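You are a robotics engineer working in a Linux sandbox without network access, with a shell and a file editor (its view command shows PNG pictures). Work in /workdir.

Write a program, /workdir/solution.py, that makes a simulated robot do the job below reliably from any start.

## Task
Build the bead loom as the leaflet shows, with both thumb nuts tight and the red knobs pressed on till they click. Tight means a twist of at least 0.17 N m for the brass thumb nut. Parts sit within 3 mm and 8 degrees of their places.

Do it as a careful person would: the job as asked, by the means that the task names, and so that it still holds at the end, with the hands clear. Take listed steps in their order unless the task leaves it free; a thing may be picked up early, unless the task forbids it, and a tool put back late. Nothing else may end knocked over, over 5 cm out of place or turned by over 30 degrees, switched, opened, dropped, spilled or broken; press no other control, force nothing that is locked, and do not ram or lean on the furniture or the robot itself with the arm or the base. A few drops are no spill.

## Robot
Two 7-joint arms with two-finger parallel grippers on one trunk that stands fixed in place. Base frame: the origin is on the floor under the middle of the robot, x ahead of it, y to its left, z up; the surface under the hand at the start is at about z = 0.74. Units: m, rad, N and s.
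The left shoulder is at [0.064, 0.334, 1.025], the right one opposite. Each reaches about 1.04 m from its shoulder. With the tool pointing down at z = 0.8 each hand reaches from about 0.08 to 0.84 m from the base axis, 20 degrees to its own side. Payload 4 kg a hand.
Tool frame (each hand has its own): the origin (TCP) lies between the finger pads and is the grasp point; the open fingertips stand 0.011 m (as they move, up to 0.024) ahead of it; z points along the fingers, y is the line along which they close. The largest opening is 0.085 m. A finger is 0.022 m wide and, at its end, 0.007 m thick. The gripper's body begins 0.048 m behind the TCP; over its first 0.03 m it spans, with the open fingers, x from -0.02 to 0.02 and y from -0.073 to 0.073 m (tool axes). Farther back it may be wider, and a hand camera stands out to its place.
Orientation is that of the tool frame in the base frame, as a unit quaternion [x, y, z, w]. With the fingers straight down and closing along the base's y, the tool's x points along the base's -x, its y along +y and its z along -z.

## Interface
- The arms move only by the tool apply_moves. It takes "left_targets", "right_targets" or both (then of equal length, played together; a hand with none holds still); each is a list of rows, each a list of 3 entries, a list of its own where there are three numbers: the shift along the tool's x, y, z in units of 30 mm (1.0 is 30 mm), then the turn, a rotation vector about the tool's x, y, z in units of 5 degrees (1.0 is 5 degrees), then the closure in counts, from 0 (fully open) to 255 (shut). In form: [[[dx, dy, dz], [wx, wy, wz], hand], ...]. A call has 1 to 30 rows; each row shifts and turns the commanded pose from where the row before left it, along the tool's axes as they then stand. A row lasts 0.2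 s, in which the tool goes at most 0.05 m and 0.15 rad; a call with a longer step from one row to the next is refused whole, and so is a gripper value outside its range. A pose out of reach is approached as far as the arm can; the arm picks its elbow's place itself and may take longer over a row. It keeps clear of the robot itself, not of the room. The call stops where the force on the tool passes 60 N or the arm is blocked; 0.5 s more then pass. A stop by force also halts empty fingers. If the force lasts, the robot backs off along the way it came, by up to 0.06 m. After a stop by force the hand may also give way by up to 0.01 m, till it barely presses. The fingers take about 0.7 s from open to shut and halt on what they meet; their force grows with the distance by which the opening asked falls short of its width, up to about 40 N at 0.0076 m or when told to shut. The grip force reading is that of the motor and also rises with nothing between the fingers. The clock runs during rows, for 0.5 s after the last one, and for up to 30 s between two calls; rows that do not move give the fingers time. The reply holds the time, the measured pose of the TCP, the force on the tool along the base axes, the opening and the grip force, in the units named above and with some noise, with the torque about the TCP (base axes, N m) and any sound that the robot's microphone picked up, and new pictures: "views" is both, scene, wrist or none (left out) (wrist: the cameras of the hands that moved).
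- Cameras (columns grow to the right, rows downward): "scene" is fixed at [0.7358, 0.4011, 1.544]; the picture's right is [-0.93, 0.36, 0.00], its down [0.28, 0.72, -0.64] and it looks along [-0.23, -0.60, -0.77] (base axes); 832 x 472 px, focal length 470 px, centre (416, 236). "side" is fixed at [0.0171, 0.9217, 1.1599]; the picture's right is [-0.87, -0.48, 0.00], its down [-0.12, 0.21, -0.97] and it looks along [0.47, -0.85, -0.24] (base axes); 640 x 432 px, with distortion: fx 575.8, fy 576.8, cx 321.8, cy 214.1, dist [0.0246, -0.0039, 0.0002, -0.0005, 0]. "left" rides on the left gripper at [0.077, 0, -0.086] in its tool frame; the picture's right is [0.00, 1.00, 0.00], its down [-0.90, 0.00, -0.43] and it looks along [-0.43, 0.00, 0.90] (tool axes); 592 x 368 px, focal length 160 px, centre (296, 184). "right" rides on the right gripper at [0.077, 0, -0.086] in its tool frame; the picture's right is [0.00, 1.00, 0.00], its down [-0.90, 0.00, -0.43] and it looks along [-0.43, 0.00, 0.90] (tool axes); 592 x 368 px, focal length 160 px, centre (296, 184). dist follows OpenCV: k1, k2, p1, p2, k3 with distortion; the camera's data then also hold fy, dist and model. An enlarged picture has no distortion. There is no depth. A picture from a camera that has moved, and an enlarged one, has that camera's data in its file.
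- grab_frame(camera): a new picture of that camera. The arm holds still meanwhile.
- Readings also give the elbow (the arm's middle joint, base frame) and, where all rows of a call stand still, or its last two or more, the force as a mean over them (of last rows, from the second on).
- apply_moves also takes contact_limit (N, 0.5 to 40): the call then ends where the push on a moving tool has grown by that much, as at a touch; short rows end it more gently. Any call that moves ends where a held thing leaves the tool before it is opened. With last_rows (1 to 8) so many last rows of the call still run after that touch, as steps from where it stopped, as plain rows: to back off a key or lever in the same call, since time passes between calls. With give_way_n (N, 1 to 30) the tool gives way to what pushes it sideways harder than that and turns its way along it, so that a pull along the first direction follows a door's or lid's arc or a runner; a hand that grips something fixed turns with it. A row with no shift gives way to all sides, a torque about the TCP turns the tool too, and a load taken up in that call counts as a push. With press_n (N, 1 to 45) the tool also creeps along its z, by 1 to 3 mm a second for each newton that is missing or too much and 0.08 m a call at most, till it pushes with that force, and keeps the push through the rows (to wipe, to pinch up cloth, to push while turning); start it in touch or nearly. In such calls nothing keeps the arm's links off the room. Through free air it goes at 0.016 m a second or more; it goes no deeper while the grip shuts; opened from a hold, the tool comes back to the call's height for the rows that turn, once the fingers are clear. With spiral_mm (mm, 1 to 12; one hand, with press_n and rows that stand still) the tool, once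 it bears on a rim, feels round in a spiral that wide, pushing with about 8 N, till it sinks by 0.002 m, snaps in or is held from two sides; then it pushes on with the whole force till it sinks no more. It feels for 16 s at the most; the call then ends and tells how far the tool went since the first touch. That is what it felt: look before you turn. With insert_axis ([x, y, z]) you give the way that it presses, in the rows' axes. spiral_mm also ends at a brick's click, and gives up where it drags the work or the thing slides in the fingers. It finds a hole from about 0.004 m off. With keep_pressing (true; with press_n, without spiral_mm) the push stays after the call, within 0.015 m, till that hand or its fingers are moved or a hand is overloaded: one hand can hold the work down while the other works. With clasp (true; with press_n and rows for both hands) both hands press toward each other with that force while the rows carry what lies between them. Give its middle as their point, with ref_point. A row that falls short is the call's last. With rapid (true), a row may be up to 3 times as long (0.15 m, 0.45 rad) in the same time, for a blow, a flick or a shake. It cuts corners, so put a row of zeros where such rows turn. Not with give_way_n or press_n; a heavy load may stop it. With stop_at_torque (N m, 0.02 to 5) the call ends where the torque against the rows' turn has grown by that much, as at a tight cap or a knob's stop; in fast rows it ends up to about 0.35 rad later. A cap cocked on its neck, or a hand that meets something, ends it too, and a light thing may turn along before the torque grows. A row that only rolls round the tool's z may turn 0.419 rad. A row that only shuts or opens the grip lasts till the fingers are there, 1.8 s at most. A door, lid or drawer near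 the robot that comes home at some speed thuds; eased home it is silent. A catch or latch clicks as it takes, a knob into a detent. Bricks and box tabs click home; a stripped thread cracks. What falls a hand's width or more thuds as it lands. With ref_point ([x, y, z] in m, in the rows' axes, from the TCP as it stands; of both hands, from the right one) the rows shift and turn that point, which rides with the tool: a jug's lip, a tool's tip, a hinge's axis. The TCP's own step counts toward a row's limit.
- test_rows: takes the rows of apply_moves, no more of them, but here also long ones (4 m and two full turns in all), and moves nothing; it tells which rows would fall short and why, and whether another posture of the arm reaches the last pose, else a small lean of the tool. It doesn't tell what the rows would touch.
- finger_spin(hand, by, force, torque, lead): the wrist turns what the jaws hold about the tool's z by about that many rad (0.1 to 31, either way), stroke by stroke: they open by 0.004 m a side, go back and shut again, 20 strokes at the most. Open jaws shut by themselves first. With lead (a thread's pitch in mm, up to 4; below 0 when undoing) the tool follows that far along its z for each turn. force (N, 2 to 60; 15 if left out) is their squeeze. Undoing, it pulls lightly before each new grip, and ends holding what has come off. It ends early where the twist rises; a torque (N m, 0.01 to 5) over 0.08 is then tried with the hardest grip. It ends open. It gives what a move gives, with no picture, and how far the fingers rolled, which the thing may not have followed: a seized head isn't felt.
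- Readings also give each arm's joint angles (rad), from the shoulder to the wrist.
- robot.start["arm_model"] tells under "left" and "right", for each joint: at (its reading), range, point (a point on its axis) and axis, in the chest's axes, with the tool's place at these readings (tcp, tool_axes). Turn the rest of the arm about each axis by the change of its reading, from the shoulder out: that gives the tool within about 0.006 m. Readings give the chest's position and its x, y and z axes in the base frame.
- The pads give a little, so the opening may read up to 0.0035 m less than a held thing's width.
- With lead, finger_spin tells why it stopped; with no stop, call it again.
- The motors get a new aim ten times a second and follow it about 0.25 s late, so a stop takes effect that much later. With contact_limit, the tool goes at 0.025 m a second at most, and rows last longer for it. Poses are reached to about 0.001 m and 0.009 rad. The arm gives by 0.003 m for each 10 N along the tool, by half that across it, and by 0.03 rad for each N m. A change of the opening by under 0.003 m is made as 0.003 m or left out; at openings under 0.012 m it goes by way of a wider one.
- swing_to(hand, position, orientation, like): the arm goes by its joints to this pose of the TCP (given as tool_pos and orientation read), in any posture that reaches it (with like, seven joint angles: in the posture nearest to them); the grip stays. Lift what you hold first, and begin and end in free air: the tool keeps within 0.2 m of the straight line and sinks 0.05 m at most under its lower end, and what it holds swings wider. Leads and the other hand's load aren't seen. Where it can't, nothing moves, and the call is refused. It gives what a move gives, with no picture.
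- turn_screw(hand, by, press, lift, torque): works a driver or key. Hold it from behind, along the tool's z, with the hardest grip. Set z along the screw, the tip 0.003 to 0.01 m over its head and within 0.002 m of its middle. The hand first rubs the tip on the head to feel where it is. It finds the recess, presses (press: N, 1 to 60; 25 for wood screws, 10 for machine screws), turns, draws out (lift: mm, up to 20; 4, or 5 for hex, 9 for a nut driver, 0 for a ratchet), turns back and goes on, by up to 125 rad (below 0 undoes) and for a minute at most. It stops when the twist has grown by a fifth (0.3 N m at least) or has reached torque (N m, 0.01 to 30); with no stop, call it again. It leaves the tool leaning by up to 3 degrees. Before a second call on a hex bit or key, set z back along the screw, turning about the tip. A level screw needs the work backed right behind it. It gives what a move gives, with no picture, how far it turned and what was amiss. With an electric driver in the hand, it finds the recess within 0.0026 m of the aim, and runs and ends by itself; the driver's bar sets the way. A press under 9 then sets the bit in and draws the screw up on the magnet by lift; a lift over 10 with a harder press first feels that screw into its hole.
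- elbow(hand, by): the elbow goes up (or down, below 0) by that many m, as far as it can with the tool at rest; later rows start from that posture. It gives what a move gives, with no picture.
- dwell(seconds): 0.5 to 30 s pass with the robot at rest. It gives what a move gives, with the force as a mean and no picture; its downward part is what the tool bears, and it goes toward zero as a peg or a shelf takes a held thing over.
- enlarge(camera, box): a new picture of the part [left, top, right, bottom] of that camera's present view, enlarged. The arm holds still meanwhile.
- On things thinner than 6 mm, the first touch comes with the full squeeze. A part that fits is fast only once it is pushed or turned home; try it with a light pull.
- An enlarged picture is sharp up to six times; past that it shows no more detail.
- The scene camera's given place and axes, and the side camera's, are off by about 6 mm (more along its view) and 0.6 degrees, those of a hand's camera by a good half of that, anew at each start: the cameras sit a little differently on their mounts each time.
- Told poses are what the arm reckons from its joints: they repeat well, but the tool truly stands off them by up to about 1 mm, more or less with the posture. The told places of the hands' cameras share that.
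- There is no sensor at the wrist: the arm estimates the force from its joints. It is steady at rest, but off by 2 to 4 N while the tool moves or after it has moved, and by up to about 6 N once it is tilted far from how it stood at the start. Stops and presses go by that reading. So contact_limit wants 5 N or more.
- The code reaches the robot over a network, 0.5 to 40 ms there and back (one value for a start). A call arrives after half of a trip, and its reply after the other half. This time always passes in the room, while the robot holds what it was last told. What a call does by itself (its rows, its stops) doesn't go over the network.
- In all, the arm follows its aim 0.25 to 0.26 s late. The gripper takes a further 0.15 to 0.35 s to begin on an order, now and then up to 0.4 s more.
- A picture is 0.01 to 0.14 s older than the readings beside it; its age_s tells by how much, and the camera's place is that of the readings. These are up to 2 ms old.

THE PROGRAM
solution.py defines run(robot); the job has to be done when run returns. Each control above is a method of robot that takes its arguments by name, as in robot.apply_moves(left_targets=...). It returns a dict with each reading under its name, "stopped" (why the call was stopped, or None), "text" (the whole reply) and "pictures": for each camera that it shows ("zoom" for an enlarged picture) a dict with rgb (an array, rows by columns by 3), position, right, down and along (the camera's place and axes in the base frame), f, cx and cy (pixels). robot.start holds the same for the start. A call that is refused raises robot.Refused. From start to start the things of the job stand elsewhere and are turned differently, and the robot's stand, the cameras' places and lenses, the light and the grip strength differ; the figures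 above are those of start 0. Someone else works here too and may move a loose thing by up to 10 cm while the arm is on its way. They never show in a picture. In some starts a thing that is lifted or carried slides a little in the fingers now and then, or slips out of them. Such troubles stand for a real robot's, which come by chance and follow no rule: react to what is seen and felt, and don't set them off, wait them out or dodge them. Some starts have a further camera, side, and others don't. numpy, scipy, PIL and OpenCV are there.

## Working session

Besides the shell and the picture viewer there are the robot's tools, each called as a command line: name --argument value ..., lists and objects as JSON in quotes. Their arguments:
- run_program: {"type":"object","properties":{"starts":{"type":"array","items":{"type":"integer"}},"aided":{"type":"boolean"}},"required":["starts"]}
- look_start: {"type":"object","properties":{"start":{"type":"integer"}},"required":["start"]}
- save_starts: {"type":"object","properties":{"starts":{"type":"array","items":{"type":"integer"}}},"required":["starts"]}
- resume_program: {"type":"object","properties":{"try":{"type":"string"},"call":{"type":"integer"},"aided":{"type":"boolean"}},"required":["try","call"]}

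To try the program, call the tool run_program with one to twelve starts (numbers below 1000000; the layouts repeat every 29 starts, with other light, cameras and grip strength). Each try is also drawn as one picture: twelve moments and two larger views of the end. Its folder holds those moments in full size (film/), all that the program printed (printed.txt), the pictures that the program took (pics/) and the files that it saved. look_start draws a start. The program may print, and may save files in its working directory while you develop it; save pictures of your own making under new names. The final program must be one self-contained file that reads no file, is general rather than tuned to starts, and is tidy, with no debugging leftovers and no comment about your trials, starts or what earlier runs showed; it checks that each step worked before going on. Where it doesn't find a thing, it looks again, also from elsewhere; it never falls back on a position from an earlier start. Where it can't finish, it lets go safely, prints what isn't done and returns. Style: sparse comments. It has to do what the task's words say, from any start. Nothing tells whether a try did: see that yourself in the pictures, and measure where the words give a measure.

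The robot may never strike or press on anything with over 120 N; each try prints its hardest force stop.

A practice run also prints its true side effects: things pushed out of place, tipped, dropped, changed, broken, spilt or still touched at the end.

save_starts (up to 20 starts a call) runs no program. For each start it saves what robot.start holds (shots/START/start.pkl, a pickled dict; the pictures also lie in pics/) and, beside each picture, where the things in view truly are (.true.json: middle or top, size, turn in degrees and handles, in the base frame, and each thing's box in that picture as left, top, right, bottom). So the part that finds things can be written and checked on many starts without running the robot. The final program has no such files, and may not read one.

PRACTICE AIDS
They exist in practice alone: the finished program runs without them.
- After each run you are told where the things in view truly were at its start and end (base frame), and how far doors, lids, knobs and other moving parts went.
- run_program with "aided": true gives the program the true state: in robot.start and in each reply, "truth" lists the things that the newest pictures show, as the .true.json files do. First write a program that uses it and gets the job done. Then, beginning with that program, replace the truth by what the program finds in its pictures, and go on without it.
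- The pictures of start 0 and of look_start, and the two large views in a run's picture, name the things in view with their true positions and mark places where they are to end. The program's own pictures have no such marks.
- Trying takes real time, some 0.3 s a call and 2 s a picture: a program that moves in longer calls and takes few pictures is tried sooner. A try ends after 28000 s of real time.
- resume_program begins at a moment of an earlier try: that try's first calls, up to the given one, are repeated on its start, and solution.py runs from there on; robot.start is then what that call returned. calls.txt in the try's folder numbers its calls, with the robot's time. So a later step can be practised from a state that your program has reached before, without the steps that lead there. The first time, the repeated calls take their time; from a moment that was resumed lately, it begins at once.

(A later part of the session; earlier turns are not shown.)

```bash
cd /workdir && cat src/h_hands.py
```

```text
# ---------------------------------------------------------------- picking up and putting down

Grasp = collections.namedtuple("Grasp", "cost heading lean along play room")
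# Taken with such a lean, a part can be tipped a quarter turn without the hand meeting the table.
RIGHTING = (0.85, 0.95)


def grasp_pose(thing, heading, lean=0.0, along=0.0):
    if thing.body.slabs or thing.lying:
        heading += wrap(4 * (yaw_of(thing.level_frame()) - heading)) / 4
    R = attitude(heading, lean)
    tip = fingertip(thing.thickness(R))
    if thing.lying:
        along = max(thing.grip + along, 0.011) if thing.thickness(R) == thing.width else thing.height / 2
        low = carry(thing.pose, UP * along) - UP * min(thing.width / 2 - 1.5 * MM, 0.009)
    elif thing.kind in RACK_PLACES:
        return frame(carry(thing.pose, UP * (thing.grip + 0.012)) - R[:, 2] * (tip - 0.012), R)
    else:
        low = thing.middle + along * thing.pose[:3, 0] + UP * (thing.grip - thing.height / 2)
    offset = R @ (-np.clip(0.015 * lean, -0.009, 0.009), 0, tip)
    lowest = min((R @ (x, 0, tip))[2] for x in (-0.011, 0.011))
    return frame((*(low - offset)[:2], low[2] - lowest), R)


def squared(held):
    """A part's pose in the tool frame, once the pads have centred it."""
    if abs(held[1, 2]) > 0.7:
        return held
    return frame(held[:3, 3] * (1, 0, 1), swung(held[:3, :3], held[:3, 2] * (1, 0, 1)))


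def held_by(grasp, thing):
    return squared(inv(grasp_pose(thing, *grasp[1:4])) @ thing.pose)


class Hands(Seeker):
    def grasps(self, arm, thing, leans, relief):
        """The grasps that are in reach and have room. The more room and the less lean, the lower the cost."""
        headings = HEADINGS
        if thing.body.slabs or thing.lying:
            quarters = [2] if leans is RIGHTING else [2, 0, 1, 3] if thing.kind in COLOURS else [2, 0]
            headings = yaw_of(thing.level_frame()) + np.pi / 2 * np.array(quarters)
        alongs = span(0.075 if thing.kind == "rack" else 0.03, 0.015) if thing.body.slabs else (0,)
        if thing.lying and thing.kind in RACK_PLACES:
            alongs = np.arange(0 if leans is RIGHTING else -0.045, 0.02, 0.005)
        for heading, lean, along in itertools.product(headings, leans, alongs):
            T = grasp_pose(thing, heading, lean, along)
            if arm.reaches(T) and arm.reaches(shifted(T, UP * 0.025)):
                skew = abs(T[:, 1] @ thing.pose[:, 2])
                strain = 5 * abs(lean) + 80 * abs(along) + 0.15 * arm.twist(T) ** 2 + 20 * skew
                for play in (0.014, 0.007)[:1 + arm.calibrated]:
                    room = relief.room(carry(T, hand_points(thing.thickness(T) + play)))
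                    if room:
                        yield Grasp(0.02 / room + 0.02 / play + strain, heading, lean, along, play, room)

    def ways_on(self, kind, place, held):
        """(yaw, hand pose) of the ways in which the right hand can put a part, so held, on that place of the loom."""
        arm, above = self.right, SEATS[kind][1] * MM + 0.01 - place[2, 3]
        for yaw in (0,) if kind == "plain" else HEADINGS:
            T = self.loom.pose @ place @ flat(0, 0, 0, yaw) @ inv(held)
            if arm.reaches(T) and arm.reaches(shifted(T, UP * above)):
                yield yaw, T

    def useful_grasp(self, thing, relief):
        """The right hand's best grasp for taking the thing to the loom or for standing it up, or None."""
        kind, post = thing.kind, thing.kind in RACK_PLACES
        most = 0.75 if post else 0.125 if thing.body.slabs else 0.375
        leans = span(most, 0.125) if thing.upright else () if thing.on_edge else RIGHTING
        places = [seat(*step) for step in STEPS if step[0] == kind and not self.seated(*step)]
        for grasp in sorted(self.grasps(self.right, thing, leans, relief)):
            if not (thing.upright or post) or any(self.ways_on(kind, places[0], held_by(grasp, thing))):
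                return grasp
        return None

    def handiest(self, kind):
        """(useful grasp or None, thing) for the loose part of this kind that is easiest to take."""
        options = []
        for thing in self.loose(kind):
            relief = self.relief(thing.underside, thing)
            for way in (thing, thing.reversed()) if thing.lying and kind in REVERSIBLE else (thing,):
                options.append((self.useful_grasp(way, relief), thing, way.pose))
        grasp, thing, pose = min(options, key=lambda o: o[0].cost if o[0] else np.inf)
        thing.pose = pose
        return grasp, thing

    def any_grasps(self, thing):
        """(arm, grasp) for both hands. The map draws the scenery a little too wide, so at need it is trimmed."""
        for trim in (0, 1, 2, 4):
            relief = self.relief(thing.underside, thing, trim)
            options = [(arm, grasp) for arm in (self.right, self.left)
                       for grasp in self.grasps(arm, thing, np.arange(-0.7, 0.95, 0.1), relief)]
            if options:
                break
        return options

    def grip(self, arm, thing, grasp):
        def pose(above=0.0):
            return shifted(grasp_pose(thing, *grasp[1:4]), UP * above)

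        clear, width = thing.height - thing.grip + 0.012 if thing.upright else 0.04, thing.thickness(pose())
        self.travel(arm, pose(max(clear + 0.02, OVER_ALL + 0.02 - pose()[2, 3])))
        if arm.calibrated:
            arm.jaws(OPEN)
            self.inspect(thing.rack or thing, 10)
        arm.jaws(width + grasp.play)
        if arm.go(pose(clear), 0.02, rest=2, **({"contact_limit": 12} if grasp.room < 0.01 else {})):
            if arm.calibrated:
                self.inspect(thing, 3)
            arm.follow(arm.line(pose(clear + 0.005), pose(), 0.004), contact_limit=10)
        short = arm.at[2] - pose()[2, 3] + 1.5 * MM if arm.stopped else 0
        if short > 4 * MM:
            raise Lost(thing)
        arm.settle(pose(short), np.zeros((1, 3)), 0.6 * MM)
        arm.jaws(0)
        if abs(arm.width - width) > 0.004:
            arm.jaws(max(arm.width, width) + grasp.play)
            raise Lost(thing)

    def pick(self, arm, thing, grasp):
        self.grip(arm, thing, grasp)
        arm.load, arm.load_width = thing, arm.width
        thing.in_hand, thing.rack = squared(inv(arm.pose) @ thing.pose), None
        arm.lift(0.025, 0.005)

    def let_go(self, arm):
        thing = arm.load
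        arm.load = thing.in_hand = None
        arm.unload()
        arm.jaws(thing.thickness(arm.pose) + 0.01)
        arm.lift(max(thing.height - thing.grip + 0.02, 0.05), 0.012)

    def set_down(self, arm, pose):
        """Lowers the held thing till it, or a fingertip, touches down, and lets go."""
        thing = arm.load
        T = pose @ inv(thing.in_hand)
        self.travel(arm, shifted(T, UP * 0.025))
        sunk = self.level + MM - carry(T, hand_blocks(arm.width)[0])[:, 2].min()
        if not arm.go(shifted(T, UP * max(0, sunk)), 0.002, contact_limit=10):
            arm.lift(MM)
        thing.pose = pose
        self.let_go(arm)

    def free_spots(self, thing):
        """Places on the bare table in easy reach of the right hand, the roomy and near ones first."""
        room = ndimage.distance_transform_edt(self.heights(thing) == 0) * CELL
        away = norm(GRID_XY - self.right.shoulder[:2], axis=-1)
        cost = norm(GRID_XY - thing.middle[:2], axis=-1) - 8 * np.minimum(room, thing.length / 2 + 0.04)
        near = (away > 0.33) & (away < self.right.reach - 0.04)
        free = (self.bare & near & (room > thing.width / 2 + 0.012))[::8, ::8]
        return GRID_XY[::8, ::8][free][np.argsort(cost[::8, ::8][free])]

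    def landings(self, arm, thing, grasp, tip):
        """(cost, pose) of ways to put the thing down, tipped by that angle, so that the right hand can use it.
        At need, tipping alone is progress enough."""
        held, relief, makeshifts = held_by(grasp, thing), self.relief(TABLE, thing), []
        points = np.concatenate([hand_points(thing.width + 0.014), filled(thing.corners(held), 0.008)])
        for spot in self.free_spots(thing):
            for swing in sorted(span(2.1, 0.35), key=abs):
                R = attitude(arm.bearing(spot) + swing, grasp.lean + tip) @ held[:3, :3]
                level = R[:, 2] * ((0, 0, 1) if abs(R[2, 2]) > 0.7 else (1, 1, 0))
                there = resting(thing.kind, np.append(spot, self.level), swung(R, level))
                T = there.pose @ inv(held)
                if arm.reaches(T) and arm.reaches(shifted(T, UP * 0.025)) and relief.room(carry(T, points)) >= 0.01:
                    onward = self.useful_grasp(there, relief)
                    if onward:
                        yield onward.cost + 0.02 / relief.room(carry(T, points)), there.pose
                        break
                    makeshifts.append((99, there.pose))
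        if tip:
            yield from makeshifts

    def ferry(self, thing, options, tip=0.0):
        """Moves an awkwardly placed part with one of these (arm, grasp)."""
        for arm, grasp in sorted(options, key=lambda o: o[1].cost + 1.5 * (o[0] is self.left))[:40:4]:
            places = list(itertools.islice(self.landings(arm, thing, grasp, tip), 6))
            if places:
                break
        else:
            return False
        if not arm.calibrated:
            before = thing.middle
            self.find(thing)
            if norm(thing.middle - before) > 0.015:
                return True
        self.pick(arm, thing, grasp)
        self.set_down(arm, min(places, key=lambda place: round(place[0], 1))[1])
        if not thing.upright:
            self.find(thing)
        return True

    def fingertips_on(self, point, stances, way=0):
        """The pose with the most room in which the shut right fingers touch the point from above, to go that way
        from there. stances: the (heading, lean) to choose from."""
        arm, points = self.right, hand_points(0)
        relief, options = self.relief(point[2]), []
        for heading, lean in stances:
            T = frame(point, attitude(heading, lean)) @ frame((0.011 * np.sign(lean), 0, -fingertip(0)))
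            room = min(relief.room(carry(T, points) + t * way) for t in (0, 0.5, 1))
            if room and arm.reaches(T) and arm.reaches(shifted(T, way)):
                options.append((0.02 / room + 5 * abs(lean) + 0.15 * arm.twist(T) ** 2, T))
        return min(options, key=lambda o: o[0], default=(0, None))[1]

    def drag_ways(self, thing):
        """Free ways to where the thing can be taken, the shortest first."""
        def handy(stage):
            if thing.lying:
                return not self.clutter[cell(stage.middle)] and any(self.grasps(arm, stage, span(0.6, 0.2), relief))
            return self.useful_grasp(stage, relief)

        arm, relief = self.right, self.relief(thing.underside, thing)
        taken = self.heights(thing) > max(0, thing.underside - TABLE) + 0.003
        headings, margin = arm.bearing(thing.middle) + np.array([0, 0.5, -0.5, 1, -1, 1.57, -1.57, 3.14]), 0.002
        if thing.lying:
            headings, margin = yaw_of(thing.level_frame()) + np.pi / 2 * np.array([1, 3, 0, 2]), -0.005
        for length, heading in itertools.product(np.arange(0.025, 0.16, 0.015), headings):
            way = -length * attitude(heading)[:, 0]
            stages = [Thing(thing.kind, shifted(thing.pose, t * way)) for t in np.linspace(0.009 / length, 1, 5)]
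            if not any(taken[stage.footprint() < margin].any() for stage in stages) and all(map(handy, stages[3:])):
                yield way

    def topple_ways(self, thing):
        """To the sides of a board that stands on edge, the freer one first."""
        heights, across = self.heights(thing), 0.05 * thing.level_frame()[:3, 1]
        return sorted((across, -across), key=lambda way: heights[thing.footprint(GRID_XY - way[:2]) < 0.02].sum())

    def strokes(self, thing):
        """(first hand pose, the hand's way, the thing's way) for a drag. A lying part that goes sideways rolls
        along the fingertips' ends as far as over the table, so it gets only a short way."""
        top, axis = np.mean(sorted(thing.corners(), key=lambda corner: corner[2])[4:], 0), thing.pose[:3, 2]
        for way in self.topple_ways(thing) if thing.on_edge else self.drag_ways(thing):
            stances = list(itertools.product(HEADINGS, (0,) if thing.lying else np.arange(0, 0.7, 0.1)))
            rolled = 0.015 if thing.lying and abs(unit(way) @ axis) < 0.5 else 0
            if rolled:
                way, ahead = rolled * unit(way), np.arctan2(way[1], way[0])
                stances = [(ahead + np.pi * (lean > 0), lean) for lean in np.arange(-0.5, 0.8, 0.2)]
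            for along in (0, -0.03, 0.03) if thing.kind in RACK_PLACES else (0,):
                T = self.fingertips_on(top + along * axis, stances, way + rolled * unit(way))
                if T is not None:
                    yield T, way + rolled * np.sign(T[:3, 0] @ way) * T[:3, 0], way

    def drag(self, thing):
        """Slides or rolls a part over the table under the fingertips, or pulls it over."""
        arm, before = self.right, thing.middle
        for T, stroke, way in self.strokes(thing):
            self.travel(arm, shifted(T, UP * 0.14))
            self.inspect(thing, 10)
            arm.jaws(0)
            T = shifted(T, thing.middle - before + UP * 0.006)
            if not (arm.go(T, 0.02, contact_limit=12) and arm.press(10, 0.012)):
                raise Lost(thing)
            arm.go(shifted(arm.aim, stroke), 0.004, rest=2)
            arm.lift(0.04, 0.004)
            self.note(thing, shifted(thing.pose, way))
            self.find(thing)
            return True
        return False

    def make_room(self, thing):
        """Slides a rack, or the loom by its plain side, away from a part that lies close beside it."""
        def free(way):
            away = norm((board.corners() + way - arm.shoulder)[:, :2], axis=1)
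            hits = (taken[board.footprint(GRID_XY - t * way[:2]) < t * 0.01].any() for t in (0.5, 1))
            if board.kind == "rack":
                return norm((board.middle + way - board.origin)[:2]) < 0.035 and not any(hits)
            return 0.28 < away.min() and away.max() < arm.reach and not any(hits)

        arm, boards = self.right, filter(None, self.loose("rack") + [self.seated("plain", 0)])
        board = min(boards, key=lambda board: board.footprint(thing.middle[:2]))
        if not 0 < board.footprint(thing.middle[:2]) < 0.06:
            return False
        taken = (self.heights() > 0) & (board.footprint() > CELL)
        ways = list(filter(free, (far * attitude(heading)[:, 0] for far in (0.03, 0.06) for heading in HEADINGS[::6])))
        grasp = min(self.grasps(arm, board, span(0.6, 0.3), self.relief(board.underside, board)), default=None)
        if not (ways and grasp):
            return False
        way = max(ways, key=lambda way: board.footprint((thing.middle - way)[:2]))
        self.grip(arm, board, grasp)
        if not arm.go(shifted(arm.aim, way), 0.004, contact_limit=15):
            raise Lost(board)
        self.note(board, shifted(board.pose, way))
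        arm.jaws(board.width + grasp.play)
        return True

    def holds(self, spot):
        """(cost, end, pose) of the left hand's grips on an axle that leave the right hand room at the spot."""
        arm, points = self.left, hand_points(0.008)
        leftward = np.cross(UP, attitude(self.right.bearing(spot))[:, 0])
        for end in ENDS:
            axle = Thing("axle", self.loom.pose @ seat("disc", end))
            for grasp in self.grasps(arm, axle, span(1.05, 0.15), self.relief(TABLE, self.seated("roller", end))):
                T = grasp_pose(axle, *grasp[1:4])
                P = carry(T, points) - spot
                apart = norm(P[P[:, 2] > 0.06, :2], axis=1).min()
                aside = (arm.shoulder + arm.to_wrist(T) - spot) @ leftward
                if apart > 0.085 and aside > 0.14 and arm.reaches(shifted(T, UP * 0.15)):
                    strain = (arm.wrist(T) - (0, 0.9, 0)) ** 2 @ (0.7, 4, 0.5)
                    yield strain - 150 * min(apart, 0.12) - 30 * min(aside, 0.25), end, T

    def hold_loom(self, spot):
        arm = self.left
        _, end, T = min(self.holds(spot), key=lambda hold: hold[0], default=(0, 0, None))
        if not end:
            raise Trouble("the left hand cannot reach the loom")
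        arm.closure = 150
        self.travel(arm, shifted(T, UP * 0.05))
        if not arm.go(T, 0.004, contact_limit=12):
            raise Lost(self.top_side())
        arm.jaws(0)
        if abs(arm.width - SIZES["axle"][0]) > 0.004:
            raise Lost(self.top_side())
        self.held_end = end

    def release_loom(self):
        self.park(self.right)
        self.busy, self.held_end = self.left, 0
        self.left.jaws(0.03)
        self.left.lift(0.05, 0.012)

    def fetch(self, kind):
        """Takes a loose part of this kind into the right hand."""
        for attempt in range(8):
            grasp, thing = self.handiest(kind)
            if grasp and (thing.upright or kind in RACK_PLACES):
                return self.pick(self.right, thing, grasp)
            if grasp and self.ferry(thing, [(self.right, grasp)], -np.pi / 2):
                continue
            if thing.body.slabs and self.drag(thing):
                continue
            if (thing.lying or kind not in PINNED) and self.ferry(thing, self.any_grasps(thing)):
                continue
            remedies = (self.drag, self.make_room) if attempt < 3 else (self.make_room, self.drag)
            if (thing.upright and kind in RACK_PLACES) or not any(remedy(thing) for remedy in remedies):
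                break
        raise Lost(thing, "cannot be picked up")
```

```bash
cd /workdir && cat src/i_build.py
```

```text
# ---------------------------------------------------------------- putting together

TWIST = 0.17
# A single reading of the twist can be far off, so the fewer agree, the higher they have to be.
MARGINS = (0.19, 0.07, 0.05, 0.04, 0.03, 0.025, 0.02)
PITCH = 1 * MM
TRIES = 9
SHIFTS = (0.0, 0.03, -0.03)


class Builder(Hands):
    def measure_held(self):
        """Finds how the part sits in the fingers. A slide down and a slide sideways look much alike,
        so the sideways one has to fit better, and so has a swing."""
        def trial(steps, spread, doubt=0.0):
            start = search(thing.body, pose, shots, steps, about=pads)
            found, share, _ = fit(thing.body, start, shots, spread, about=pads)
            return share - min(doubt + 40 * norm((found - pose)[:2, 3]), 0.15), found

        arm, thing = self.right, self.right.load
        pose, most = arm.pose @ thing.in_hand, min((thing.height - thing.grip) / MM - 2, 30)
        pads = frame(carry(arm.pose, UP * 0.014), attitude(tilt_and_heading(arm.pose)[1]))
        shots = [arm.look([thing.corners(pose), thing.corners(pose) - UP * most * MM / 2], 0.012)]
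        trials = [trial(sweep(y=span(1.5, 0.3), z=np.arange(-3, most, 0.3)), (0.02, 1, 1, 3, 0.2, 10)),
                  trial(sweep(span(4, 0.3), span(1.5, 0.3)), (1, 1, 0.2, 3, 1, 10))]
        if max(merit for merit, _ in trials) < 0.7:
            trials += [trial(sweep(span(8, 0.8), z=z + span(4, 1), pitch=span(200, 20)), (3, 1, 3, 3, 30, 10), 0.15)
                       for z in np.arange(-4, most, 8)]
        thing.in_hand = inv(arm.pose) @ max(trials, key=lambda t: t[0])[1]

    def measure_loom(self, x):
        """Finds the loom again, from the stretch of its upper board round x."""
        arm, board = self.right, self.top_side()
        x = np.clip(x, -0.08, 0.08)
        stretches = [(x - 0.055, x + 0.055)] if abs(x) > 0.05 else [(-0.13, -0.03), (0.03, 0.13)]
        shots = [arm.look(carry(board.pose, list(itertools.product(xs, (-0.028, 0.028), (0.012,)))), 0.01)
                 for xs in stretches]
        about, steps = board.pose @ frame((x, 0, 0)), sweep(span(6, 0.75), span(6, 0.75), yaw=span(50, 10))
        if self.held_end:
            about = self.loom.pose @ seat("disc", self.held_end)
            steps = sweep(span(3.75, 0.75), span(3.75, 0.75), yaw=np.arange(-220, 50, 5))
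            for shot in shots:
                shot.clear &= shot.past_fingers(self.left, 3 * MM)
        screens = self.screens(board)
        pose = search(board.body, board.pose, shots, steps, screens, about)
        pose, share, _ = fit(board.body, pose, shots, (5, 5, 0.15, 0.2, 0.2, 30), screens, about)
        if share < 0.42:
            raise Lost(board)
        self.note(board, pose)
        return shots

    def sight(self, kind, place):
        """The place in the base frame, from a close look at the hole, bolt or axle that the part has to meet."""
        arm, mouth, pose = self.right, MOUTHS[kind], self.loom.pose @ frame((*place[:2, 3], 0))
        top = SEATS[kind][1] * MM
        spots = [(end * ROLLER[0] * MM, 0, top - 0.03) for end in ENDS] if kind == "plain" else [(0, 0, top)]
        shots = [arm.look(carry(pose, spot), 0.035) for spot in spots]
        screens = [(arm.load.body, arm.pose @ arm.load.in_hand)]
        seen = search(mouth, pose, shots, sweep(span(2, 0.25), span(2, 0.25)), screens)
        seen, share, _ = fit(mouth, seen, shots, (1, 1, 0.01, 0.01, 0.01, 5), screens, reaches=(4, 2))
        return (seen if share > 0.5 else pose) @ inv(pose) @ self.loom.pose @ place

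    def placing(self, place):
        """The held part's seat on the loom, turned so that the hand has the most room there."""
        arm, thing = self.right, self.right.load
        relief, points = self.relief(TABLE + place[2, 3]), hand_points(thing.width + 0.01)
        options = [(0.02 / (relief.room(carry(T, points)) + 1e-4) + 0.1 * arm.twist(T) ** 2
                    + 0.2 * norm(turn_of(T[:3, :3] @ arm.pose[:3, :3].T)), yaw)
                   for yaw, T in self.ways_on(thing.kind, place, thing.in_hand)]
        if not options:
            raise Trouble(f"the {thing.name}'s place is out of reach")
        return place @ flat(0, 0, 0, min(options)[1])

    def line_up(self, place):
        """Brings the held part's foot just over its place, and gives that place in the base frame."""
        arm, thing = self.right, self.right.load
        mouth = SEATS[thing.kind][1] * MM - place[2, 3]

        def hand(target, above):
            return shifted(target, UP * above) @ inv(thing.in_hand)

        high = OVER_ALL - TABLE - place[2, 3]
        over = hand(self.loom.pose @ place, high)
        asides = [end * 0.115 * over[:3, 1] for end in ENDS] if thing.body.slabs else [
            -(0.05 + 0.17 * min(0, over[2, 0])) * over[:3, 0]]
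        self.travel(arm, min((shifted(over, aside * (1, 1, 0)) for aside in asides),
                             key=lambda T: abs(arm.stretch(T) - 0.45)))
        self.measure_held()
        self.measure_loom(place[0, 3])
        if not thing.body.slabs:
            back = -0.08 * max(0, over[2, 0] + 0.06) * unit(over[:3, 0] * (1, 1, 0))
            arm.go(shifted(hand(self.loom.pose @ place, high), back))
            arm.go(shifted(hand(self.loom.pose @ place, mouth + 0.035), back), 0.02, rest=2)
        target = self.sight(thing.kind, place)
        arm.go(hand(target, mouth + 0.025), 0.02, rest=2)
        self.measure_held()
        tips = [(end * ROLLER[0] * MM, 0, 0) for end in ENDS] if thing.body.slabs else [(0, 0, 0)]
        arm.settle(hand(target, mouth + 0.004), carry(thing.in_hand, tips))
        return target

    def standoff(self, target):
        """How far the held part's underside is above its home, at its highest."""
        thing = self.right.load
        ends = [(end * ROLLER[0] * MM * len(thing.body.slabs), 0, 0) for end in ENDS]
        return carry(inv(target) @ self.right.pose @ thing.in_hand, ends)[:, 2].max()

    def peck(self, snags):
        """Lifts the held pin off the rim and moves it beside the spot where it has sunk deepest."""
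        arm = self.right
        best = np.argmin([p[2] + 0.08 * MM * i for i, p in enumerate(snags)])
        aside = (0.6 + 0.3 * (len(snags) - best)) * MM * attitude(2.4 * len(snags))[:, 0]
        arm.follow([frame(p + UP * 0.003, arm.aim[:3, :3]) for p in (arm.at, snags[best] + aside)], 1)

    def slide_home(self, target):
        """Lowers the held part in short pushes, and feels round wherever it catches. A spiral would drag
        a pin over the bolted side and shake the combs out, so pins peck instead."""
        arm, thing = self.right, self.right.load
        near, snags, pin = SEATS[thing.kind][3] * MM, [], thing.kind in PINNED
        for _ in range(24):
            left = self.standoff(target)
            if 0.045 < left < 0.1 and arm.lift(0.01 - left, 0.005, contact_limit=15):
                continue
            arm.lift(-np.clip(left + 0.003, 0.003, 0.008), 1.2 * MM, rest=1)
            if arm.at[2] - arm.aim[2, 3] < 1.8 * MM and self.standoff(target) > -0.008:
                continue
            arm.unload()
            if pin and self.standoff(target) > near and len(snags) % 3 == 0:
                self.measure_held()
            askew = tilt_of(arm.pose @ thing.in_hand) > 0.08
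            if self.standoff(target) < near or askew or len(snags) == (12 if pin else 3):
                break
            snags.append(arm.at)
            if pin:
                self.peck(snags)
                continue
            arm.follow([], 3, press_n=10, spiral_mm=2 + len(snags), insert_axis=(-arm.aim[2, :3]).tolist())
            if left - self.standoff(target) < 0.002 and len(snags) > 1:
                break
        if not -0.002 < self.standoff(target) < near:
            self.measure_held()
        return -0.007 < self.standoff(target) < near + MM

    def review(self):
        """Checks that no hole for a comb or roller shows dark and empty."""
        self.hover_across(self.loom.pose, 0.2, 0.077)
        self.right.jaws(OPEN)
        angles = np.linspace(0, 2 * np.pi, 16)
        ring = 0.013 * np.stack([np.cos(angles), np.sin(angles), 0 * angles], 1)
        for kind, (end, shot) in itertools.product(PINNED, zip(ENDS, self.measure_loom(0))):
            mouth = self.loom.pose @ seat(kind, end) @ frame(UP * 0.011)
            hole, wood = (shot.colours(shot.project(carry(mouth, P)))[:, 0] for P in (0.12 * ring, ring))
            if hole.mean() < 0.45 * np.median(wood):
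                self.find(self.seated(kind, end))
                if not self.seated(kind, end):
                    raise Trouble(f"a {kind} has left its hole")
                self.seated(kind, end).done = True

    def put_on(self, kind, end):
        arm = self.right
        if not arm.load:
            if kind == "plain":
                self.review()
            self.fetch(kind)
        thing, place = arm.load, self.placing(seat(kind, end))
        target = self.line_up(place)
        if not self.slide_home(target):
            arm.lift(SEATS[kind][1] * MM + 0.01 - place[2, 3] - self.standoff(target), 0.003)
            raise Trouble(f"the {thing.name} does not go home")
        thing.seat, thing.pose, thing.twists = place, self.loom.pose @ place, []
        self.let_go(arm)
        return thing

    def free_swing(self, nut):
        """The widest range of headings through which the hand can turn the nut."""
        arm, relief, points = self.right, self.relief(TABLE + nut.seat[2, 3] + 0.027), hand_points(nut.width + 0.01)
        headings = arm.bearing(nut.middle) + span(2.35, 0.094)
        free = [relief.room(carry(grasp_pose(nut, heading), points)) >= 0.01 for heading in headings]
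        labels, count = ndimage.label(free)
        widest = max((headings[labels == label + 1] for label in range(count)), key=len, default=())
        if len(widest) < 12:
            raise Trouble("the hand has no room to turn the thumb nut")
        return widest[0], widest[-1]

    def measure_nut(self, nut):
        """Finds the nut on its bolt, and gives its height over the plain side."""
        arm = self.right
        self.measure_loom(nut.seat[0, 3])
        home, shots = self.loom.pose @ nut.seat, [arm.look(nut.corners(), 0.015)]
        pose = search(nut.body, home, shots, sweep(span(1, 0.25), span(1, 0.25), np.arange(-1, 11, 0.3)))
        nut.pose, share, _ = fit(nut.body, pose, shots, (0.5, 0.5, 1, 0.1, 0.1, 0.1))
        if share < 0.3:
            raise Lost(nut)
        return nut.pose[2, 3] - home[2, 3]

    def grip_nut(self, nut):
        self.right.jaws(0)
        if abs(self.right.width - nut.width) > 0.004:
            raise Lost(nut)

    def run_down(self, nut, angle):
        arm = self.right
        self.grip_nut(nut)
        arm.lift(-0.003, 0.003)
        arm.spin(angle, 0.3)
        arm.unload()
        arm.jaws(nut.width + 0.01)

    def try_twist(self, nut, seated):
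        """Turns the nut on a little, and gives the twist with which it resists. The torque reading wanders
        whenever the arm moves, so its zero is taken by opening the fingers."""
        arm = self.right
        self.grip_nut(nut)
        if not seated:
            arm.spin(0.6, 0.05, stop_at_torque=0.17)
        arm.spin(0.09 if seated else 0.06, 0.05)
        loaded = arm.torque[2]
        arm.jaws(nut.width + 0.01)
        return loaded - arm.torque[2]

    def tighten(self, nut):
        """Runs the nut down in long strokes and tightens it in short ones, while the left hand holds the loom."""
        def seated():
            return max(nut.twists[-5:], default=0) > 0.11

        def tight():
            return any(twist > TWIST + margin for twist, margin in zip(sorted(nut.twists)[::-1], MARGINS))

        def turned():
            return (first + 0.1 - yaw_of(arm.aim)) % (2 * np.pi) - 0.1

        nut.pose = shifted(self.loom.pose @ nut.seat, UP * 0.007)
        self.hold_loom(nut.middle)
        arm, (last, first) = self.right, self.free_swing(nut)
        grip = grasp_pose(nut, first)
        self.travel(arm, shifted(grip, UP * 0.025))
        arm.jaws(nut.width + 0.01)
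        for _ in range(4 + int(75 / (first - last))):
            gap = self.measure_nut(nut)
            if tight() and gap < 1.5 * MM:
                return self.release_loom()
            drift = grasp_pose(nut, first)[:3, 3] - grip[:3, 3]
            grip = shifted(grip, drift if norm(drift[:2]) > 2 * MM else UP * drift[2])
            arm.go(shifted(grip, UP * MM), 0.006, rest=1)
            free = 0 if nut.twists else 2 * np.pi * (gap - 0.6 * MM) / PITCH
            if free > 1:
                self.run_down(nut, min(free, first - last))
            while free <= 1 and not tight() and turned() < (0.5 if seated() else min(first - last - 0.6, 2.5)):
                nut.twists.append(self.try_twist(nut, seated()))
            arm.lift(0.025, 0.01)
            arm.spin(-turned(), 0.41, rest=2)
        nut.twists.clear()
        raise Trouble("the thumb nut does not get tight")

    def press_on(self, knob):
        """Presses the knob with the shut fingers till it clicks."""
        arm, clicks = self.right, self.right.clicks
        top = carry(self.loom.pose @ knob.seat, UP * knob.height)
        home = self.fingertips_on(top, itertools.product(HEADINGS, (0,)))
        if home is None:
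            raise Trouble("the fingers have no room to press the knob")
        self.travel(arm, shifted(home, UP * 0.04))
        arm.jaws(0)
        arm.go(shifted(home, UP * 0.007), 0.01, rest=1)
        arm.press(53, 0.012, until=lambda: arm.clicks > clicks)
        arm.go(shifted(home, UP * 0.04), 0.006)
        if arm.clicks == clicks:
            self.measure_loom(knob.seat[0, 3])
            raise Lost(knob)

    def step(self, kind, end):
        clicks = self.right.clicks
        thing = self.seated(kind, end) or self.put_on(kind, end)
        if kind == "nut":
            self.tighten(thing)
        if kind == "knob" and self.right.clicks == clicks:
            self.press_on(thing)
        thing.done = True

    def take_in(self, trouble):
        """Marks what went astray."""
        arm = self.busy
        if isinstance(trouble, Slipped):
            thing = arm.load
            thing.lost, thing.pose = True, arm.pose @ thing.in_hand
            arm.load = thing.in_hand = None
        if isinstance(trouble, Lost):
            trouble.thing.lost = (trouble.thing.rack or trouble.thing).lost = True

    def get_clear(self, keep):
        """Frees and raises the hand at work. It puts back what it holds, unless that is the kind to keep."""
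        arm = self.busy
        if arm.cramped:
            arm.back_off()
            arm.raise_elbow()
        if not arm.load and arm.closure == 255 and arm.width > 0.005:
            arm.unload()
            arm.jaws(arm.width + 0.01)
        arm.lift(np.clip(OVER_ALL + 0.02 - arm.at[2], 0, 0.1), 0.01)
        if arm.cramped:
            self.park(arm)
        if self.held_end:
            self.release_loom()
        if arm.load and (arm.load.kind != keep or arm is self.left):
            self.set_down(arm, arm.load.pose)

    def prepare(self):
        self.park(self.right)
        for shift in SHIFTS:
            try:
                return self.take_stock(shift)
            except Trouble as error:
                trouble = error
        raise trouble

    def undone(self):
        return [step for step in STEPS if not (self.seated(*step) and self.seated(*step).done)]

    def assemble(self):
        failures, trouble = collections.Counter(), None
        while self.undone():
            step = self.undone()[0]
            if failures[step] == TRIES:
                raise Trouble(str(trouble))
            try:
                if trouble:
                    regrip = failures[step] in ((5,) if step[0] in RACK_PLACES else (2, 5, 8))
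                    self.get_clear(None if regrip else step[0])
                self.find_lost(step[0], SHIFTS[failures[step] // 2 % len(SHIFTS)])
                self.step(*step)
                trouble = None
            except (Trouble, self.robot.Refused) as error:
                trouble = error
                failures[step] += 1
                self.take_in(trouble)

    def finish(self):
        self.get_clear(None)
        self.park(self.busy)


def run(robot):
    builder = Builder(robot)
    try:
        builder.prepare()
        builder.assemble()
        twists = " and ".join(f"{max(builder.seated('nut', end).twists):.2f}" for end in ENDS)
        print(f"The loom is built. The nuts took {twists} N m, and both knobs clicked.")
    except Exception as trouble:
        print(f"Stopped: {trouble}. Not done:", ", ".join(NAMES.get(kind, kind) for kind, _ in builder.undone()))
    try:
        builder.finish()
    except (Trouble, robot.Refused) as trouble:
        print(f"The hand is not parked: {trouble}.")
```

```bash
cd /workdir && cat src/g_bench.py
```

```text
# ---------------------------------------------------------------- what is where

HEADINGS = np.radians(np.arange(0, 360, 5))
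OVER_ALL = TABLE + 0.155


class Lost(Trouble):
    """A thing has to be looked for again."""

    def __init__(self, thing, why="is not where it was"):
        super().__init__(f"the {thing.name} {why}")
        self.thing = thing


def shows_bore(shot, foot):
    """Whether the end of a knob at that pose has a dark hole in its middle."""
    middle, face = (shot.colours(shot.project(carry(foot, sweep(span(r, r / 3), span(r, r / 3))[:, :3])))[:, 0]
                    for r in (2.4, 7.5))
    return middle.min() < 0.75 * np.median(face)


class Bench:
    def __init__(self, robot):
        self.robot = robot
        self.left, self.right = Arm(robot, "left"), Arm(robot, "right")
        self.things, self.loom, self.busy = [], Thing("bolted", frame()), self.left
        self.scenery, self.clutter, self.bare = np.zeros(GRID, np.float32), np.zeros(GRID, bool), np.zeros(GRID, bool)
        self.held_end = 0

    @property
    def level(self):
        """The table's height as the right arm reckons it."""
        return self.loom.pose[2, 3]

    def loose(self, kind):
        return [t for t in self.things if t.kind == kind and t.seat is None]

    def seated(self, kind, end):
        return next((t for t in self.things
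                     if t.kind == kind and t.seat is not None and np.sign(t.seat[0, 3]) == end), None)

    def top_side(self):
        return self.seated("plain", 0) or self.loom

    def in_place(self, but=None):
        """The things that are known to rest where they were last seen."""
        loom_lost = self.top_side().lost
        return [t for t in self.things if t is not but and t.in_hand is None
                and not (t.lost or (t.rack and t.rack.lost) or (loom_lost and t.seat is not None))]

    def riders(self, thing):
        """All that moves with the thing, itself included."""
        on_loom = [t for t in self.things if t is self.loom or t.seat is not None]
        return on_loom if thing in on_loom else [t for t in self.things if thing in (t, t.rack)]

    def note(self, thing, pose):
        if self.loom in self.riders(thing):
            pose = flat(*pose[:2, 3], thing.pose[2, 3], yaw_of(pose))
        move = pose @ inv(thing.pose)
        for rider in self.riders(thing):
            rider.pose = move @ rider.pose

    def heights(self, but=None, trim=0):
        heights = ndimage.grey_erosion(self.scenery, 2 * trim + 1)
        for thing in self.in_place(but):
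            thing.stamp(heights)
        if self.held_end:
            hand = carry(self.left.pose, hand_points(self.left.width))
            np.maximum.at(heights, cell(hand), hand[:, 2] - TABLE)
        return heights

    def relief(self, floor, but=None, trim=0):
        """Of all that rises over that level."""
        heights = self.heights(but, trim)
        return Relief(heights * (heights > floor - TABLE + 0.003))

    def screens(self, thing, pose=None):
        """What may stand between the right camera and the thing, were it at that pose."""
        load, move = self.right.load, np.eye(4) if pose is None else pose @ inv(thing.pose)
        poses = {t: t.pose for t in self.in_place() + [self.loom]} | {t: move @ t.pose for t in self.riders(thing)}
        if load:
            poses[load] = self.right.pose @ load.in_hand
        return [(t.body, at) for t, at in poses.items() if t is not thing] + [(BOLTS, poses[self.loom])]

    def travel(self, arm, goal):
        """Moves to a pose over the work, high enough to pass over everything."""
        if self.busy is not arm and not self.held_end:
            self.park(self.busy)
        self.busy = arm
        arm.raise_elbow()
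        points = hand_points(arm.width)
        if arm.load:
            points = np.concatenate([points, filled(arm.load.corners(arm.load.in_hand), 0.012)])
        relief, start = Relief(self.heights()), arm.aim
        floor = OVER_ALL - 0.01 if norm((goal - start)[:2, 3]) > 0.05 else TABLE + 0.015
        for height in min(start[2, 3], goal[2, 3]) + np.arange(0, 0.4, 0.015):
            a, b = (shifted(T, UP * max(0, height - T[2, 3])) for T in (start, goal))
            stages = (carry(T, points) for T in arm.line(a, b, 0.02))
            if height > TABLE + 0.3 or all(P[:, 2].min() > floor and relief.room(P) >= 0.015 for P in stages):
                break
        pace = 0.025 if arm.load else 0.04
        if not arm.follow(arm.line(start, a, pace) + arm.line(a, b, pace) + arm.line(b, goal, pace), rest=2):
            raise Trouble(f"the arm was stopped on its way: {arm.stopped}")
        arm.recall()

    def park(self, arm):
        p = np.array([0.41, 1.65 * arm.shoulder[1], TABLE + 0.34])
        arm.lift(max(0, TABLE + 0.33 - arm.at[2]), 0.04)
        if arm.cramped:
            arm.unwind()
        arm.go(frame(p, attitude(arm.bearing(p))), rest=1)
        if abs(arm.joints[0] - arm.roll_sign * arm.bearing(p)) > 1.5:
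            arm.unwind()

    def scan(self, shift=0.0):
        """Wide pictures of the whole table."""
        arm, shots = self.right, []
        for i, y in enumerate(np.linspace(-0.72, 0.09, 14) + shift):
            side = y - arm.shoulder[1]
            x = (0.47, 0.57)[i % 2] - 0.25 * max(0, abs(side) - 0.25) + shift
            view = frame((x, y, TABLE + (0.36 if arm.load else 0.29)), attitude(np.pi / 2 + 0.6 * min(0, side)))
            if not shots:
                self.travel(arm, shifted(arm.aim, UP * max(0, view[2, 3] - arm.at[2])))
            arm.go(view, rest=1)
            shots.append(arm.glance().past_load())
        return Survey(shots, self.clutter)

    def look_around(self, spot, reach):
        """Enlarged pictures of what lies within reach of a spot, from four sides."""
        arm, shots = self.right, []
        heading, away = arm.bearing(spot), norm((spot - arm.shoulder)[:2])
        over = frame((*spot[:2], TABLE + (0.36 if arm.load else 0.29)), attitude(heading))
        over = over @ frame((np.clip(away - 0.05, 0.37, arm.reach - 0.04) - away, 0, 0))
        if not arm.load:
            arm.closure = 0
        for x, y in ((-0.11, -0.12), (0.04, -0.07), (0.04, 0.07), (-0.11, 0.12)):
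            self.travel(arm, over @ frame((x, y, 0)))
            shots.append(arm.look(spot, reach).past_load())
        return Survey(shots, self.clutter, arm.white)

    def hover_across(self, pose, height, back):
        views = [frame((*pose[:2, 3], TABLE + height), attitude(yaw_of(pose) + end * np.pi / 2)) @ frame((-back, 0, 0))
                 for end in ENDS]
        self.travel(self.right, min(views, key=self.right.twist))

    def read_side(self, pose):
        """Looks at a loom side closely and tells which one it is and how it lies."""
        arm = self.right
        self.hover_across(pose, 0.24, 0.04)
        shots = [arm.look(Thing("plain", pose).corners(), 0.02)]
        blank = Body(slabs=SLAB)
        pose = search(blank, pose, shots, sweep(span(12, 1.5), span(12, 1.5), span(12, 6), yaw=span(120, 15)))
        pose, share, _ = fit(blank, pose, shots, (5, 5, 8, 1, 1, 30))

        def darkness(at, holes):
            spots = carry(at, np.array([(x, y, z) for x, y, _, z, _ in holes]) * MM)
            return ramp(shots[0].colours(shots[0].project(spots))[:, 0] / arm.white[0], 0.7, 0.5)

        pose = max((pose, pose @ flat(0, 0, 0, np.pi)), key=lambda at: darkness(at, PIN_HOLES).sum())
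        if share < 0.5 or darkness(pose, PIN_HOLES).sum() < 1.5:
            return None
        drilled = fit(Body(holes=BOLT_HOLES), pose, shots, (0.5,) * 6, reaches=(3, 2))[1] > 0.75
        plain = drilled and darkness(pose, BOLT_HOLES).min() > 0.3
        return Thing("plain" if plain else "bolted", flat(*pose[:2, 3], TABLE, yaw_of(pose)))

    def calibrate(self, side):
        arm, traces = self.right, []
        middle, screens = side.pose[:3, 3], [(BOLTS, side.pose)]
        for swing, lean, x, y, z in ((1.6, 0, 0.04, 0.04, 0.21), (0.8, 0.35, -0.06, 0, 0.2), (0, 0, 0, -0.06, 0.19),
                                     (-0.8, -0.2, -0.02, 0.03, 0.22), (-1.6, 0, -0.05, 0, 0.19)):
            heading = arm.bearing(middle) + swing
            back = (0.03 + 0.2 * lean) * attitude(heading)[:, 0]
            self.travel(arm, frame(middle + (x, y, z) - back, attitude(heading, lean)))
            shots = [arm.look(carry(side.pose, [(end * x, y, 0.012) for x in (0.04, 0.13) for y in (-0.028, 0.028)]))
                     for end in ENDS]
            pose = search(side.body, side.pose, shots,
                          sweep(span(15, 1.5), span(15, 1.5), span(15, 3), yaw=span(20, 20)), screens)
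            pose = search(side.body, pose, shots,
                          sweep(span(1.5, 0.5), span(1.5, 0.5), span(3, 1), yaw=span(14, 7)), screens)
            pose, share, found = fit(side.body, pose, shots, (2, 2, 2, 2, 2, 10), screens, reaches=(8, 4, 2))
            if share < 0.5:
                raise Lost(side)
            traces += [trace.weeded(pose) for trace in found]
        side.pose, error = fit_mount(arm, side.pose, traces)
        if error > 2.5:
            arm.mount = np.eye(4)
            raise Trouble("the views of the bolted side disagree")
        side.pose, _ = fit_mount(arm, side.pose, traces, arm.trace_pads())
        arm.calibrated = True

    def take_stock(self, shift):
        arm, survey = self.right, self.scan(shift)
        arm.white = np.median(survey.whites, 0)
        self.things, self.scenery, sides = [], survey.heights(), {}
        for _, pose in survey.bars("pine", 0.26, 0.056, 0.012):
            known = any(side.footprint(pose[:2, 3]) < 0 for side in sides.values())
            side = self.read_side(pose) if len(sides) < 2 and not known else None
            if side:
                sides.setdefault(side.kind, side)
        self.things += sides.values()
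        if "bolted" in sides:
            self.loom = sides["bolted"]
            self.calibrate(self.loom)
        for pose in self.racks(survey)[:2]:
            rack = Thing("rack", pose)
            self.things += [rack] + [Thing(kind, pose @ frame(p), rack) for kind, p in RACK_PLACES.items()]
        for kind, count in (("bolted", 1), ("plain", 1), ("rack", 2)):
            if len(self.loose(kind)) < count:
                raise Trouble(f"a {NAMES.get(kind, kind)} was not found")
        sides["plain"].pose = survey.refine(sides["plain"])[1]
        for kind, colour in COLOURS.items():
            found = [(score, *survey.refine(Thing(kind, pose)))
                     for score, pose in survey.rounds(colour, SIZES[kind][0] / 2, SIZES[kind][1])]
            for score, merit, pose in sorted(found + 2 * [(0, 0, self.loom.pose)], key=lambda f: -f[0] * f[1])[:2]:
                self.things.append(Thing(kind, pose))
                self.things[-1].lost = score * merit < 0.3
        for thing in set(self.things) - {self.loom}:
            foot = RACK_PLACES[thing.kind][2] if thing.rack else 0
            thing.pose = flat(*thing.pose[:2, 3], self.level + foot, yaw_of(thing.pose))
        self.set_scenery(survey.heights())
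        self.set_clutter(survey)

    def set_clutter(self, survey):
        """Marks the bare table round the kit, and as clutter all else that is too large to be a small part."""
        survey.mark_strays(self.in_place())
        strays = survey.mosaic("stray", 0.01) > 0.3
        for thing in self.in_place():
            strays[thing.footprint() < 0.015] = False
        corners = np.concatenate([t.corners()[:, :2] for t in self.in_place()])
        among = ((GRID_XY > corners.min(0)) & (GRID_XY < corners.max(0))).all(-1)
        self.bare = among & (ndimage.distance_transform_edt(~ndimage.binary_opening(strays)) * CELL > 0.047)
        large = ndimage.binary_opening(strays, np.ones((17, 17))) | (self.scenery > 0.03)
        self.clutter = ndimage.binary_dilation(large, iterations=3)

    def set_scenery(self, heights):
        """Keeps the heights of all that is not part of the kit. Leaflets go on rising behind their mapped part."""
        heights = ndimage.grey_closing(heights, 9)
        for thing in self.in_place():
            heights[thing.footprint() < 0.025] = 0
        self.scenery = np.where(heights < 0.025, ndimage.grey_opening(heights, 4), heights)
        slope = ndimage.binary_opening(self.scenery > 0.1, np.ones((1, 16))) & (self.scenery < 0.13)
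        for back, height in enumerate(np.linspace(0.1, 0.27, 40)):
            self.scenery = np.maximum(self.scenery, np.roll(slope, back, 0) * np.float32(height))

    @staticmethod
    def racks(survey):
        """Their poses, the surest first. The dark spacer tells the ends apart."""
        oak = survey.mosaic("oak", 0.07)
        found = [(score * survey.refine(Thing("rack", pose))[0], pose)
                 for score, pose in survey.bars("oak", 0.17, 0.046, 0.02)]
        return [max((pose, pose @ flat(0, 0, 0, np.pi)), key=lambda at: oak[cell(carry(at, RACK_PLACES["spacer"]))])
                for merit, pose in sorted(found, key=lambda f: -f[0]) if merit > 0.24]

    def inspect(self, thing, reach):
        """Measures a loose thing from where the right hand is."""
        shots, screens = [self.right.look(thing.corners(), reach * MM + 0.005)], self.screens(thing)
        yaws = span(4 * reach, 10) if thing.body.slabs or thing.lying else (0,)
        steps, about = sweep(span(reach, 0.7), span(reach, 0.7), yaw=yaws), thing.level_frame()
        pose = search(thing.body, thing.pose, shots, steps, screens, about)
        pose, share, traces = fit(thing.body, pose, shots, ON_TABLE, screens, about)
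        if share < 0.35 or (thing.length > 0.05 and firmness(pose, traces) < 0.22):
            raise Lost(thing)
        self.note(thing, pose)
        if thing.kind == "knob" and thing.upright and shows_bore(shots[0], thing.reversed().pose):
            raise Lost(thing, "is upside down")


# ---------------------------------------------------------------- finding what has strayed

class Seeker(Bench):
    def supports(self, point):
        """The point let down onto the table or board under it; onto both near a board's edge."""
        tops = [(t.corners()[:, 2].max(), t.footprint(point[:2])) for t in self.in_place() if t.body.slabs]
        tops = [(z, out) for z, out in tops if out < 0.006 and z < point[2] + 0.025] + [(self.level, -1)]
        lowest = max(z for z, out in tops if out < -0.006)
        return [np.append(point[:2], z) for z, _ in tops if z >= lowest]

    def board_guesses(self, survey, thing):
        kind, free = thing.kind, thing in self.loose("plain")
        for lift in (0, 0.092, 0.126) if free else (thing.pose[2, 3] - TABLE,):
            for _, pose in survey.bars("oak" if kind == "rack" else "pine", thing.length, thing.width,
                                       lift + thing.height, 0.2)[:3]:
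                ways = [Thing(kind, pose @ flat(0, 0, lift, yaw)) for yaw in (0, np.pi)]
                yield ways if free else [max(ways, key=lambda way: way.pose[:, 0] @ thing.pose[:, 0])]
        if free:
            survey.mark_strays(self.in_place(thing))
            on_edge = frame((0, thing.height / 2, thing.width / 2), turn((np.pi / 2, 0, 0)))
            for _, pose in survey.bars("stray", thing.length, 0.02, 0.04, 0.2)[:2]:
                yield [Thing(kind, pose @ flat(0, 0, 0, side) @ on_edge @ flat(0, 0, 0, yaw))
                       for side, yaw in itertools.product((0, np.pi), repeat=2)]

    def round_guesses(self, survey, thing):
        ways = [np.eye(3), turn((np.pi, 0, 0))] + [on_side(heading) for heading in np.arange(0, np.pi, 0.26)]
        for floor in (0, 0.104):
            for _, pose in survey.rounds(COLOURS[thing.kind], thing.width / 2, thing.height, floor, 0.4):
                for p in self.supports(pose[:3, 3]):
                    if p[2] > TABLE + floor - 0.01:
                        yield [resting(thing.kind, p, R) for R in ways]

    def post_guesses(self, survey, thing):
        kind = thing.kind
        survey.mark_strays(self.in_place(thing))
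        for _, pose in survey.bars("stray", 0.08, thing.width, 0.014, 0.15)[:5]:
            yield [resting(kind, p, on_side(yaw_of(pose) + yaw)) for p in self.supports(pose[:3, 3])
                   for yaw in (0, np.pi)[:1 if kind in REVERSIBLE else 2]]
        slants = [frame()] + [frame(UP * 0.006, turn(0.45 * attitude(heading)[:, 0])) for heading in HEADINGS[::9]]
        for rack in self.loose("rack"):
            yield [Thing(kind, rack.pose @ frame(RACK_PLACES[kind]) @ slant) for slant in slants]
        if kind not in PINNED:
            for _, pose in survey.rounds("oak", thing.width / 2, thing.height, bare=0)[:3]:
                yield [Thing(kind, frame(p)) for p in self.supports(pose[:3, 3])]

    def guesses(self, survey, thing):
        """For each place where the thing may be, the ways in which it may rest there."""
        kind = thing.kind
        guess = self.board_guesses if thing.body.slabs else self.round_guesses if kind in COLOURS else self.post_guesses
        groups = list(guess(survey, thing))
        if not thing.body.slabs:
            groups += [[Thing(kind, self.loom.pose @ seat(kind, end) @ frame(UP * lift * MM))
                        for lift in range(0, SEATS[kind][3], 2)] for end in ENDS]
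        return [group for group in groups if self.vacant(thing, group[0].middle)]

    def vacant(self, thing, spot):
        """Whether the spot is in reach, and taken neither by tall scenery nor by the thing's twin."""
        twins = [t.middle for t in self.in_place(thing) if t.width == thing.width]
        tall = cv2.dilate(self.scenery, np.ones((5, 5), np.uint8))[cell(spot)] > 0.03
        return spot[0] < 1 and not tall and all(norm(middle - spot) > 0.6 * thing.width for middle in twins)

    def best_way(self, survey, thing, ways):
        """(merit, way) of the way of resting that suits the pictures best."""
        def best(starts, askew):
            return max((survey.refine(way, self.screens(thing, way.pose), askew) for way in starts), key=lambda f: f[0])

        merit, pose = best(ways, False)
        if merit < 0.62 and len(self.riders(thing)) == 1:
            better, askew = best([Thing(thing.kind, pose)] if thing.kind in COLOURS else ways, True)
            if better > merit + 0.15:
                merit, pose = better - 0.08, askew
        way = Thing(thing.kind, pose)
        return merit * self.vacant(thing, way.middle), way

    def right_way_round(self, survey, found, screens):
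        """Tells a knob's ends apart by its bore. Of equal ends, the lower one is taken as the foot."""
        if found.kind in REVERSIBLE and found.pose[2, 2] < 0:
            return found.reversed()
        if found.kind != "knob":
            return found
        ways = [found, Thing("knob", survey.refine(found.reversed(), screens)[1])]

        def facing(view):
            way, shot = view
            foot = way.pose[:3, 3]
            hidden = any(body.hides(carry(inv(at), shot.eye), carry(inv(at), [foot]))[0] for body, at in screens)
            return unit(foot - shot.eye) @ way.pose[:3, 2] - (hidden or not shot.shows(shot.project(foot)))

        way, shot = max(itertools.product(ways, survey.shots), key=facing)
        return way if shows_bore(shot, way.pose) else ways[way is ways[0]]

    def leads(self, survey, thing):
        """The most promising guesses, each with its best way first. Far ones count less."""
        leads = []
        for ways in self.guesses(survey, thing):
            merit, way = self.best_way(survey, thing, ways)
            if merit > 0.14:
                leads.append((merit / (0.3 + max(0.1, norm((way.middle - thing.middle)[:2]))), [way] + ways))
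        return [ways for _, ways in sorted(leads, key=lambda lead: -lead[0])[:3]]

    def identify(self, survey, thing):
        for ways in self.leads(survey, thing):
            close = self.look_around(ways[0].middle, max(0.11, thing.length / 2 + 0.02))
            merit, found = self.best_way(close, thing, ways)
            if merit > (0.45 if thing.kind in COLOURS else 0.39):
                self.note(thing, self.right_way_round(close, found, self.screens(thing)).pose)
                return True
        return False

    def find(self, thing, shift=0.0):
        """Looks for a thing round its last place, then all over the table."""
        thing.lost = True
        if not thing.body.slabs:
            thing.seat, thing.rack, thing.done = None, None, False
        spot = np.append(thing.middle[:2] + shift, TABLE)
        if not (self.identify(self.look_around(spot, 0.17), thing) or self.identify(self.scan(shift), thing)):
            raise Trouble(f"the {thing.name} was not found")
        thing.lost = False
        self.scenery[thing.footprint() < 0.008] = 0
        if thing.kind in RACK_PLACES and thing.upright:
            thing.rack = next((rack for rack in self.loose("rack") if rack.footprint(thing.pose[:2, 3]) < 0), None)
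        for kind, end in STEPS:
            off = inv(self.loom.pose @ seat(kind, end)) @ thing.pose
            square = tilt_of(off) < 0.1 and (end or abs(yaw_of(off)) < 0.02)
            if kind == thing.kind and square and norm(off[:2, 3]) < 2.5 * MM and off[2, 3] < (SEATS[kind][3] + 1) * MM:
                thing.seat = seat(kind, end)

    def find_lost(self, kind, shift):
        """Boards first, since they carry the rest; then the parts of this kind."""
        for thing in sorted(self.things, key=lambda t: not t.body.slabs):
            if thing.lost and (thing.body.slabs or thing.kind == kind):
                self.find(thing, shift)
```

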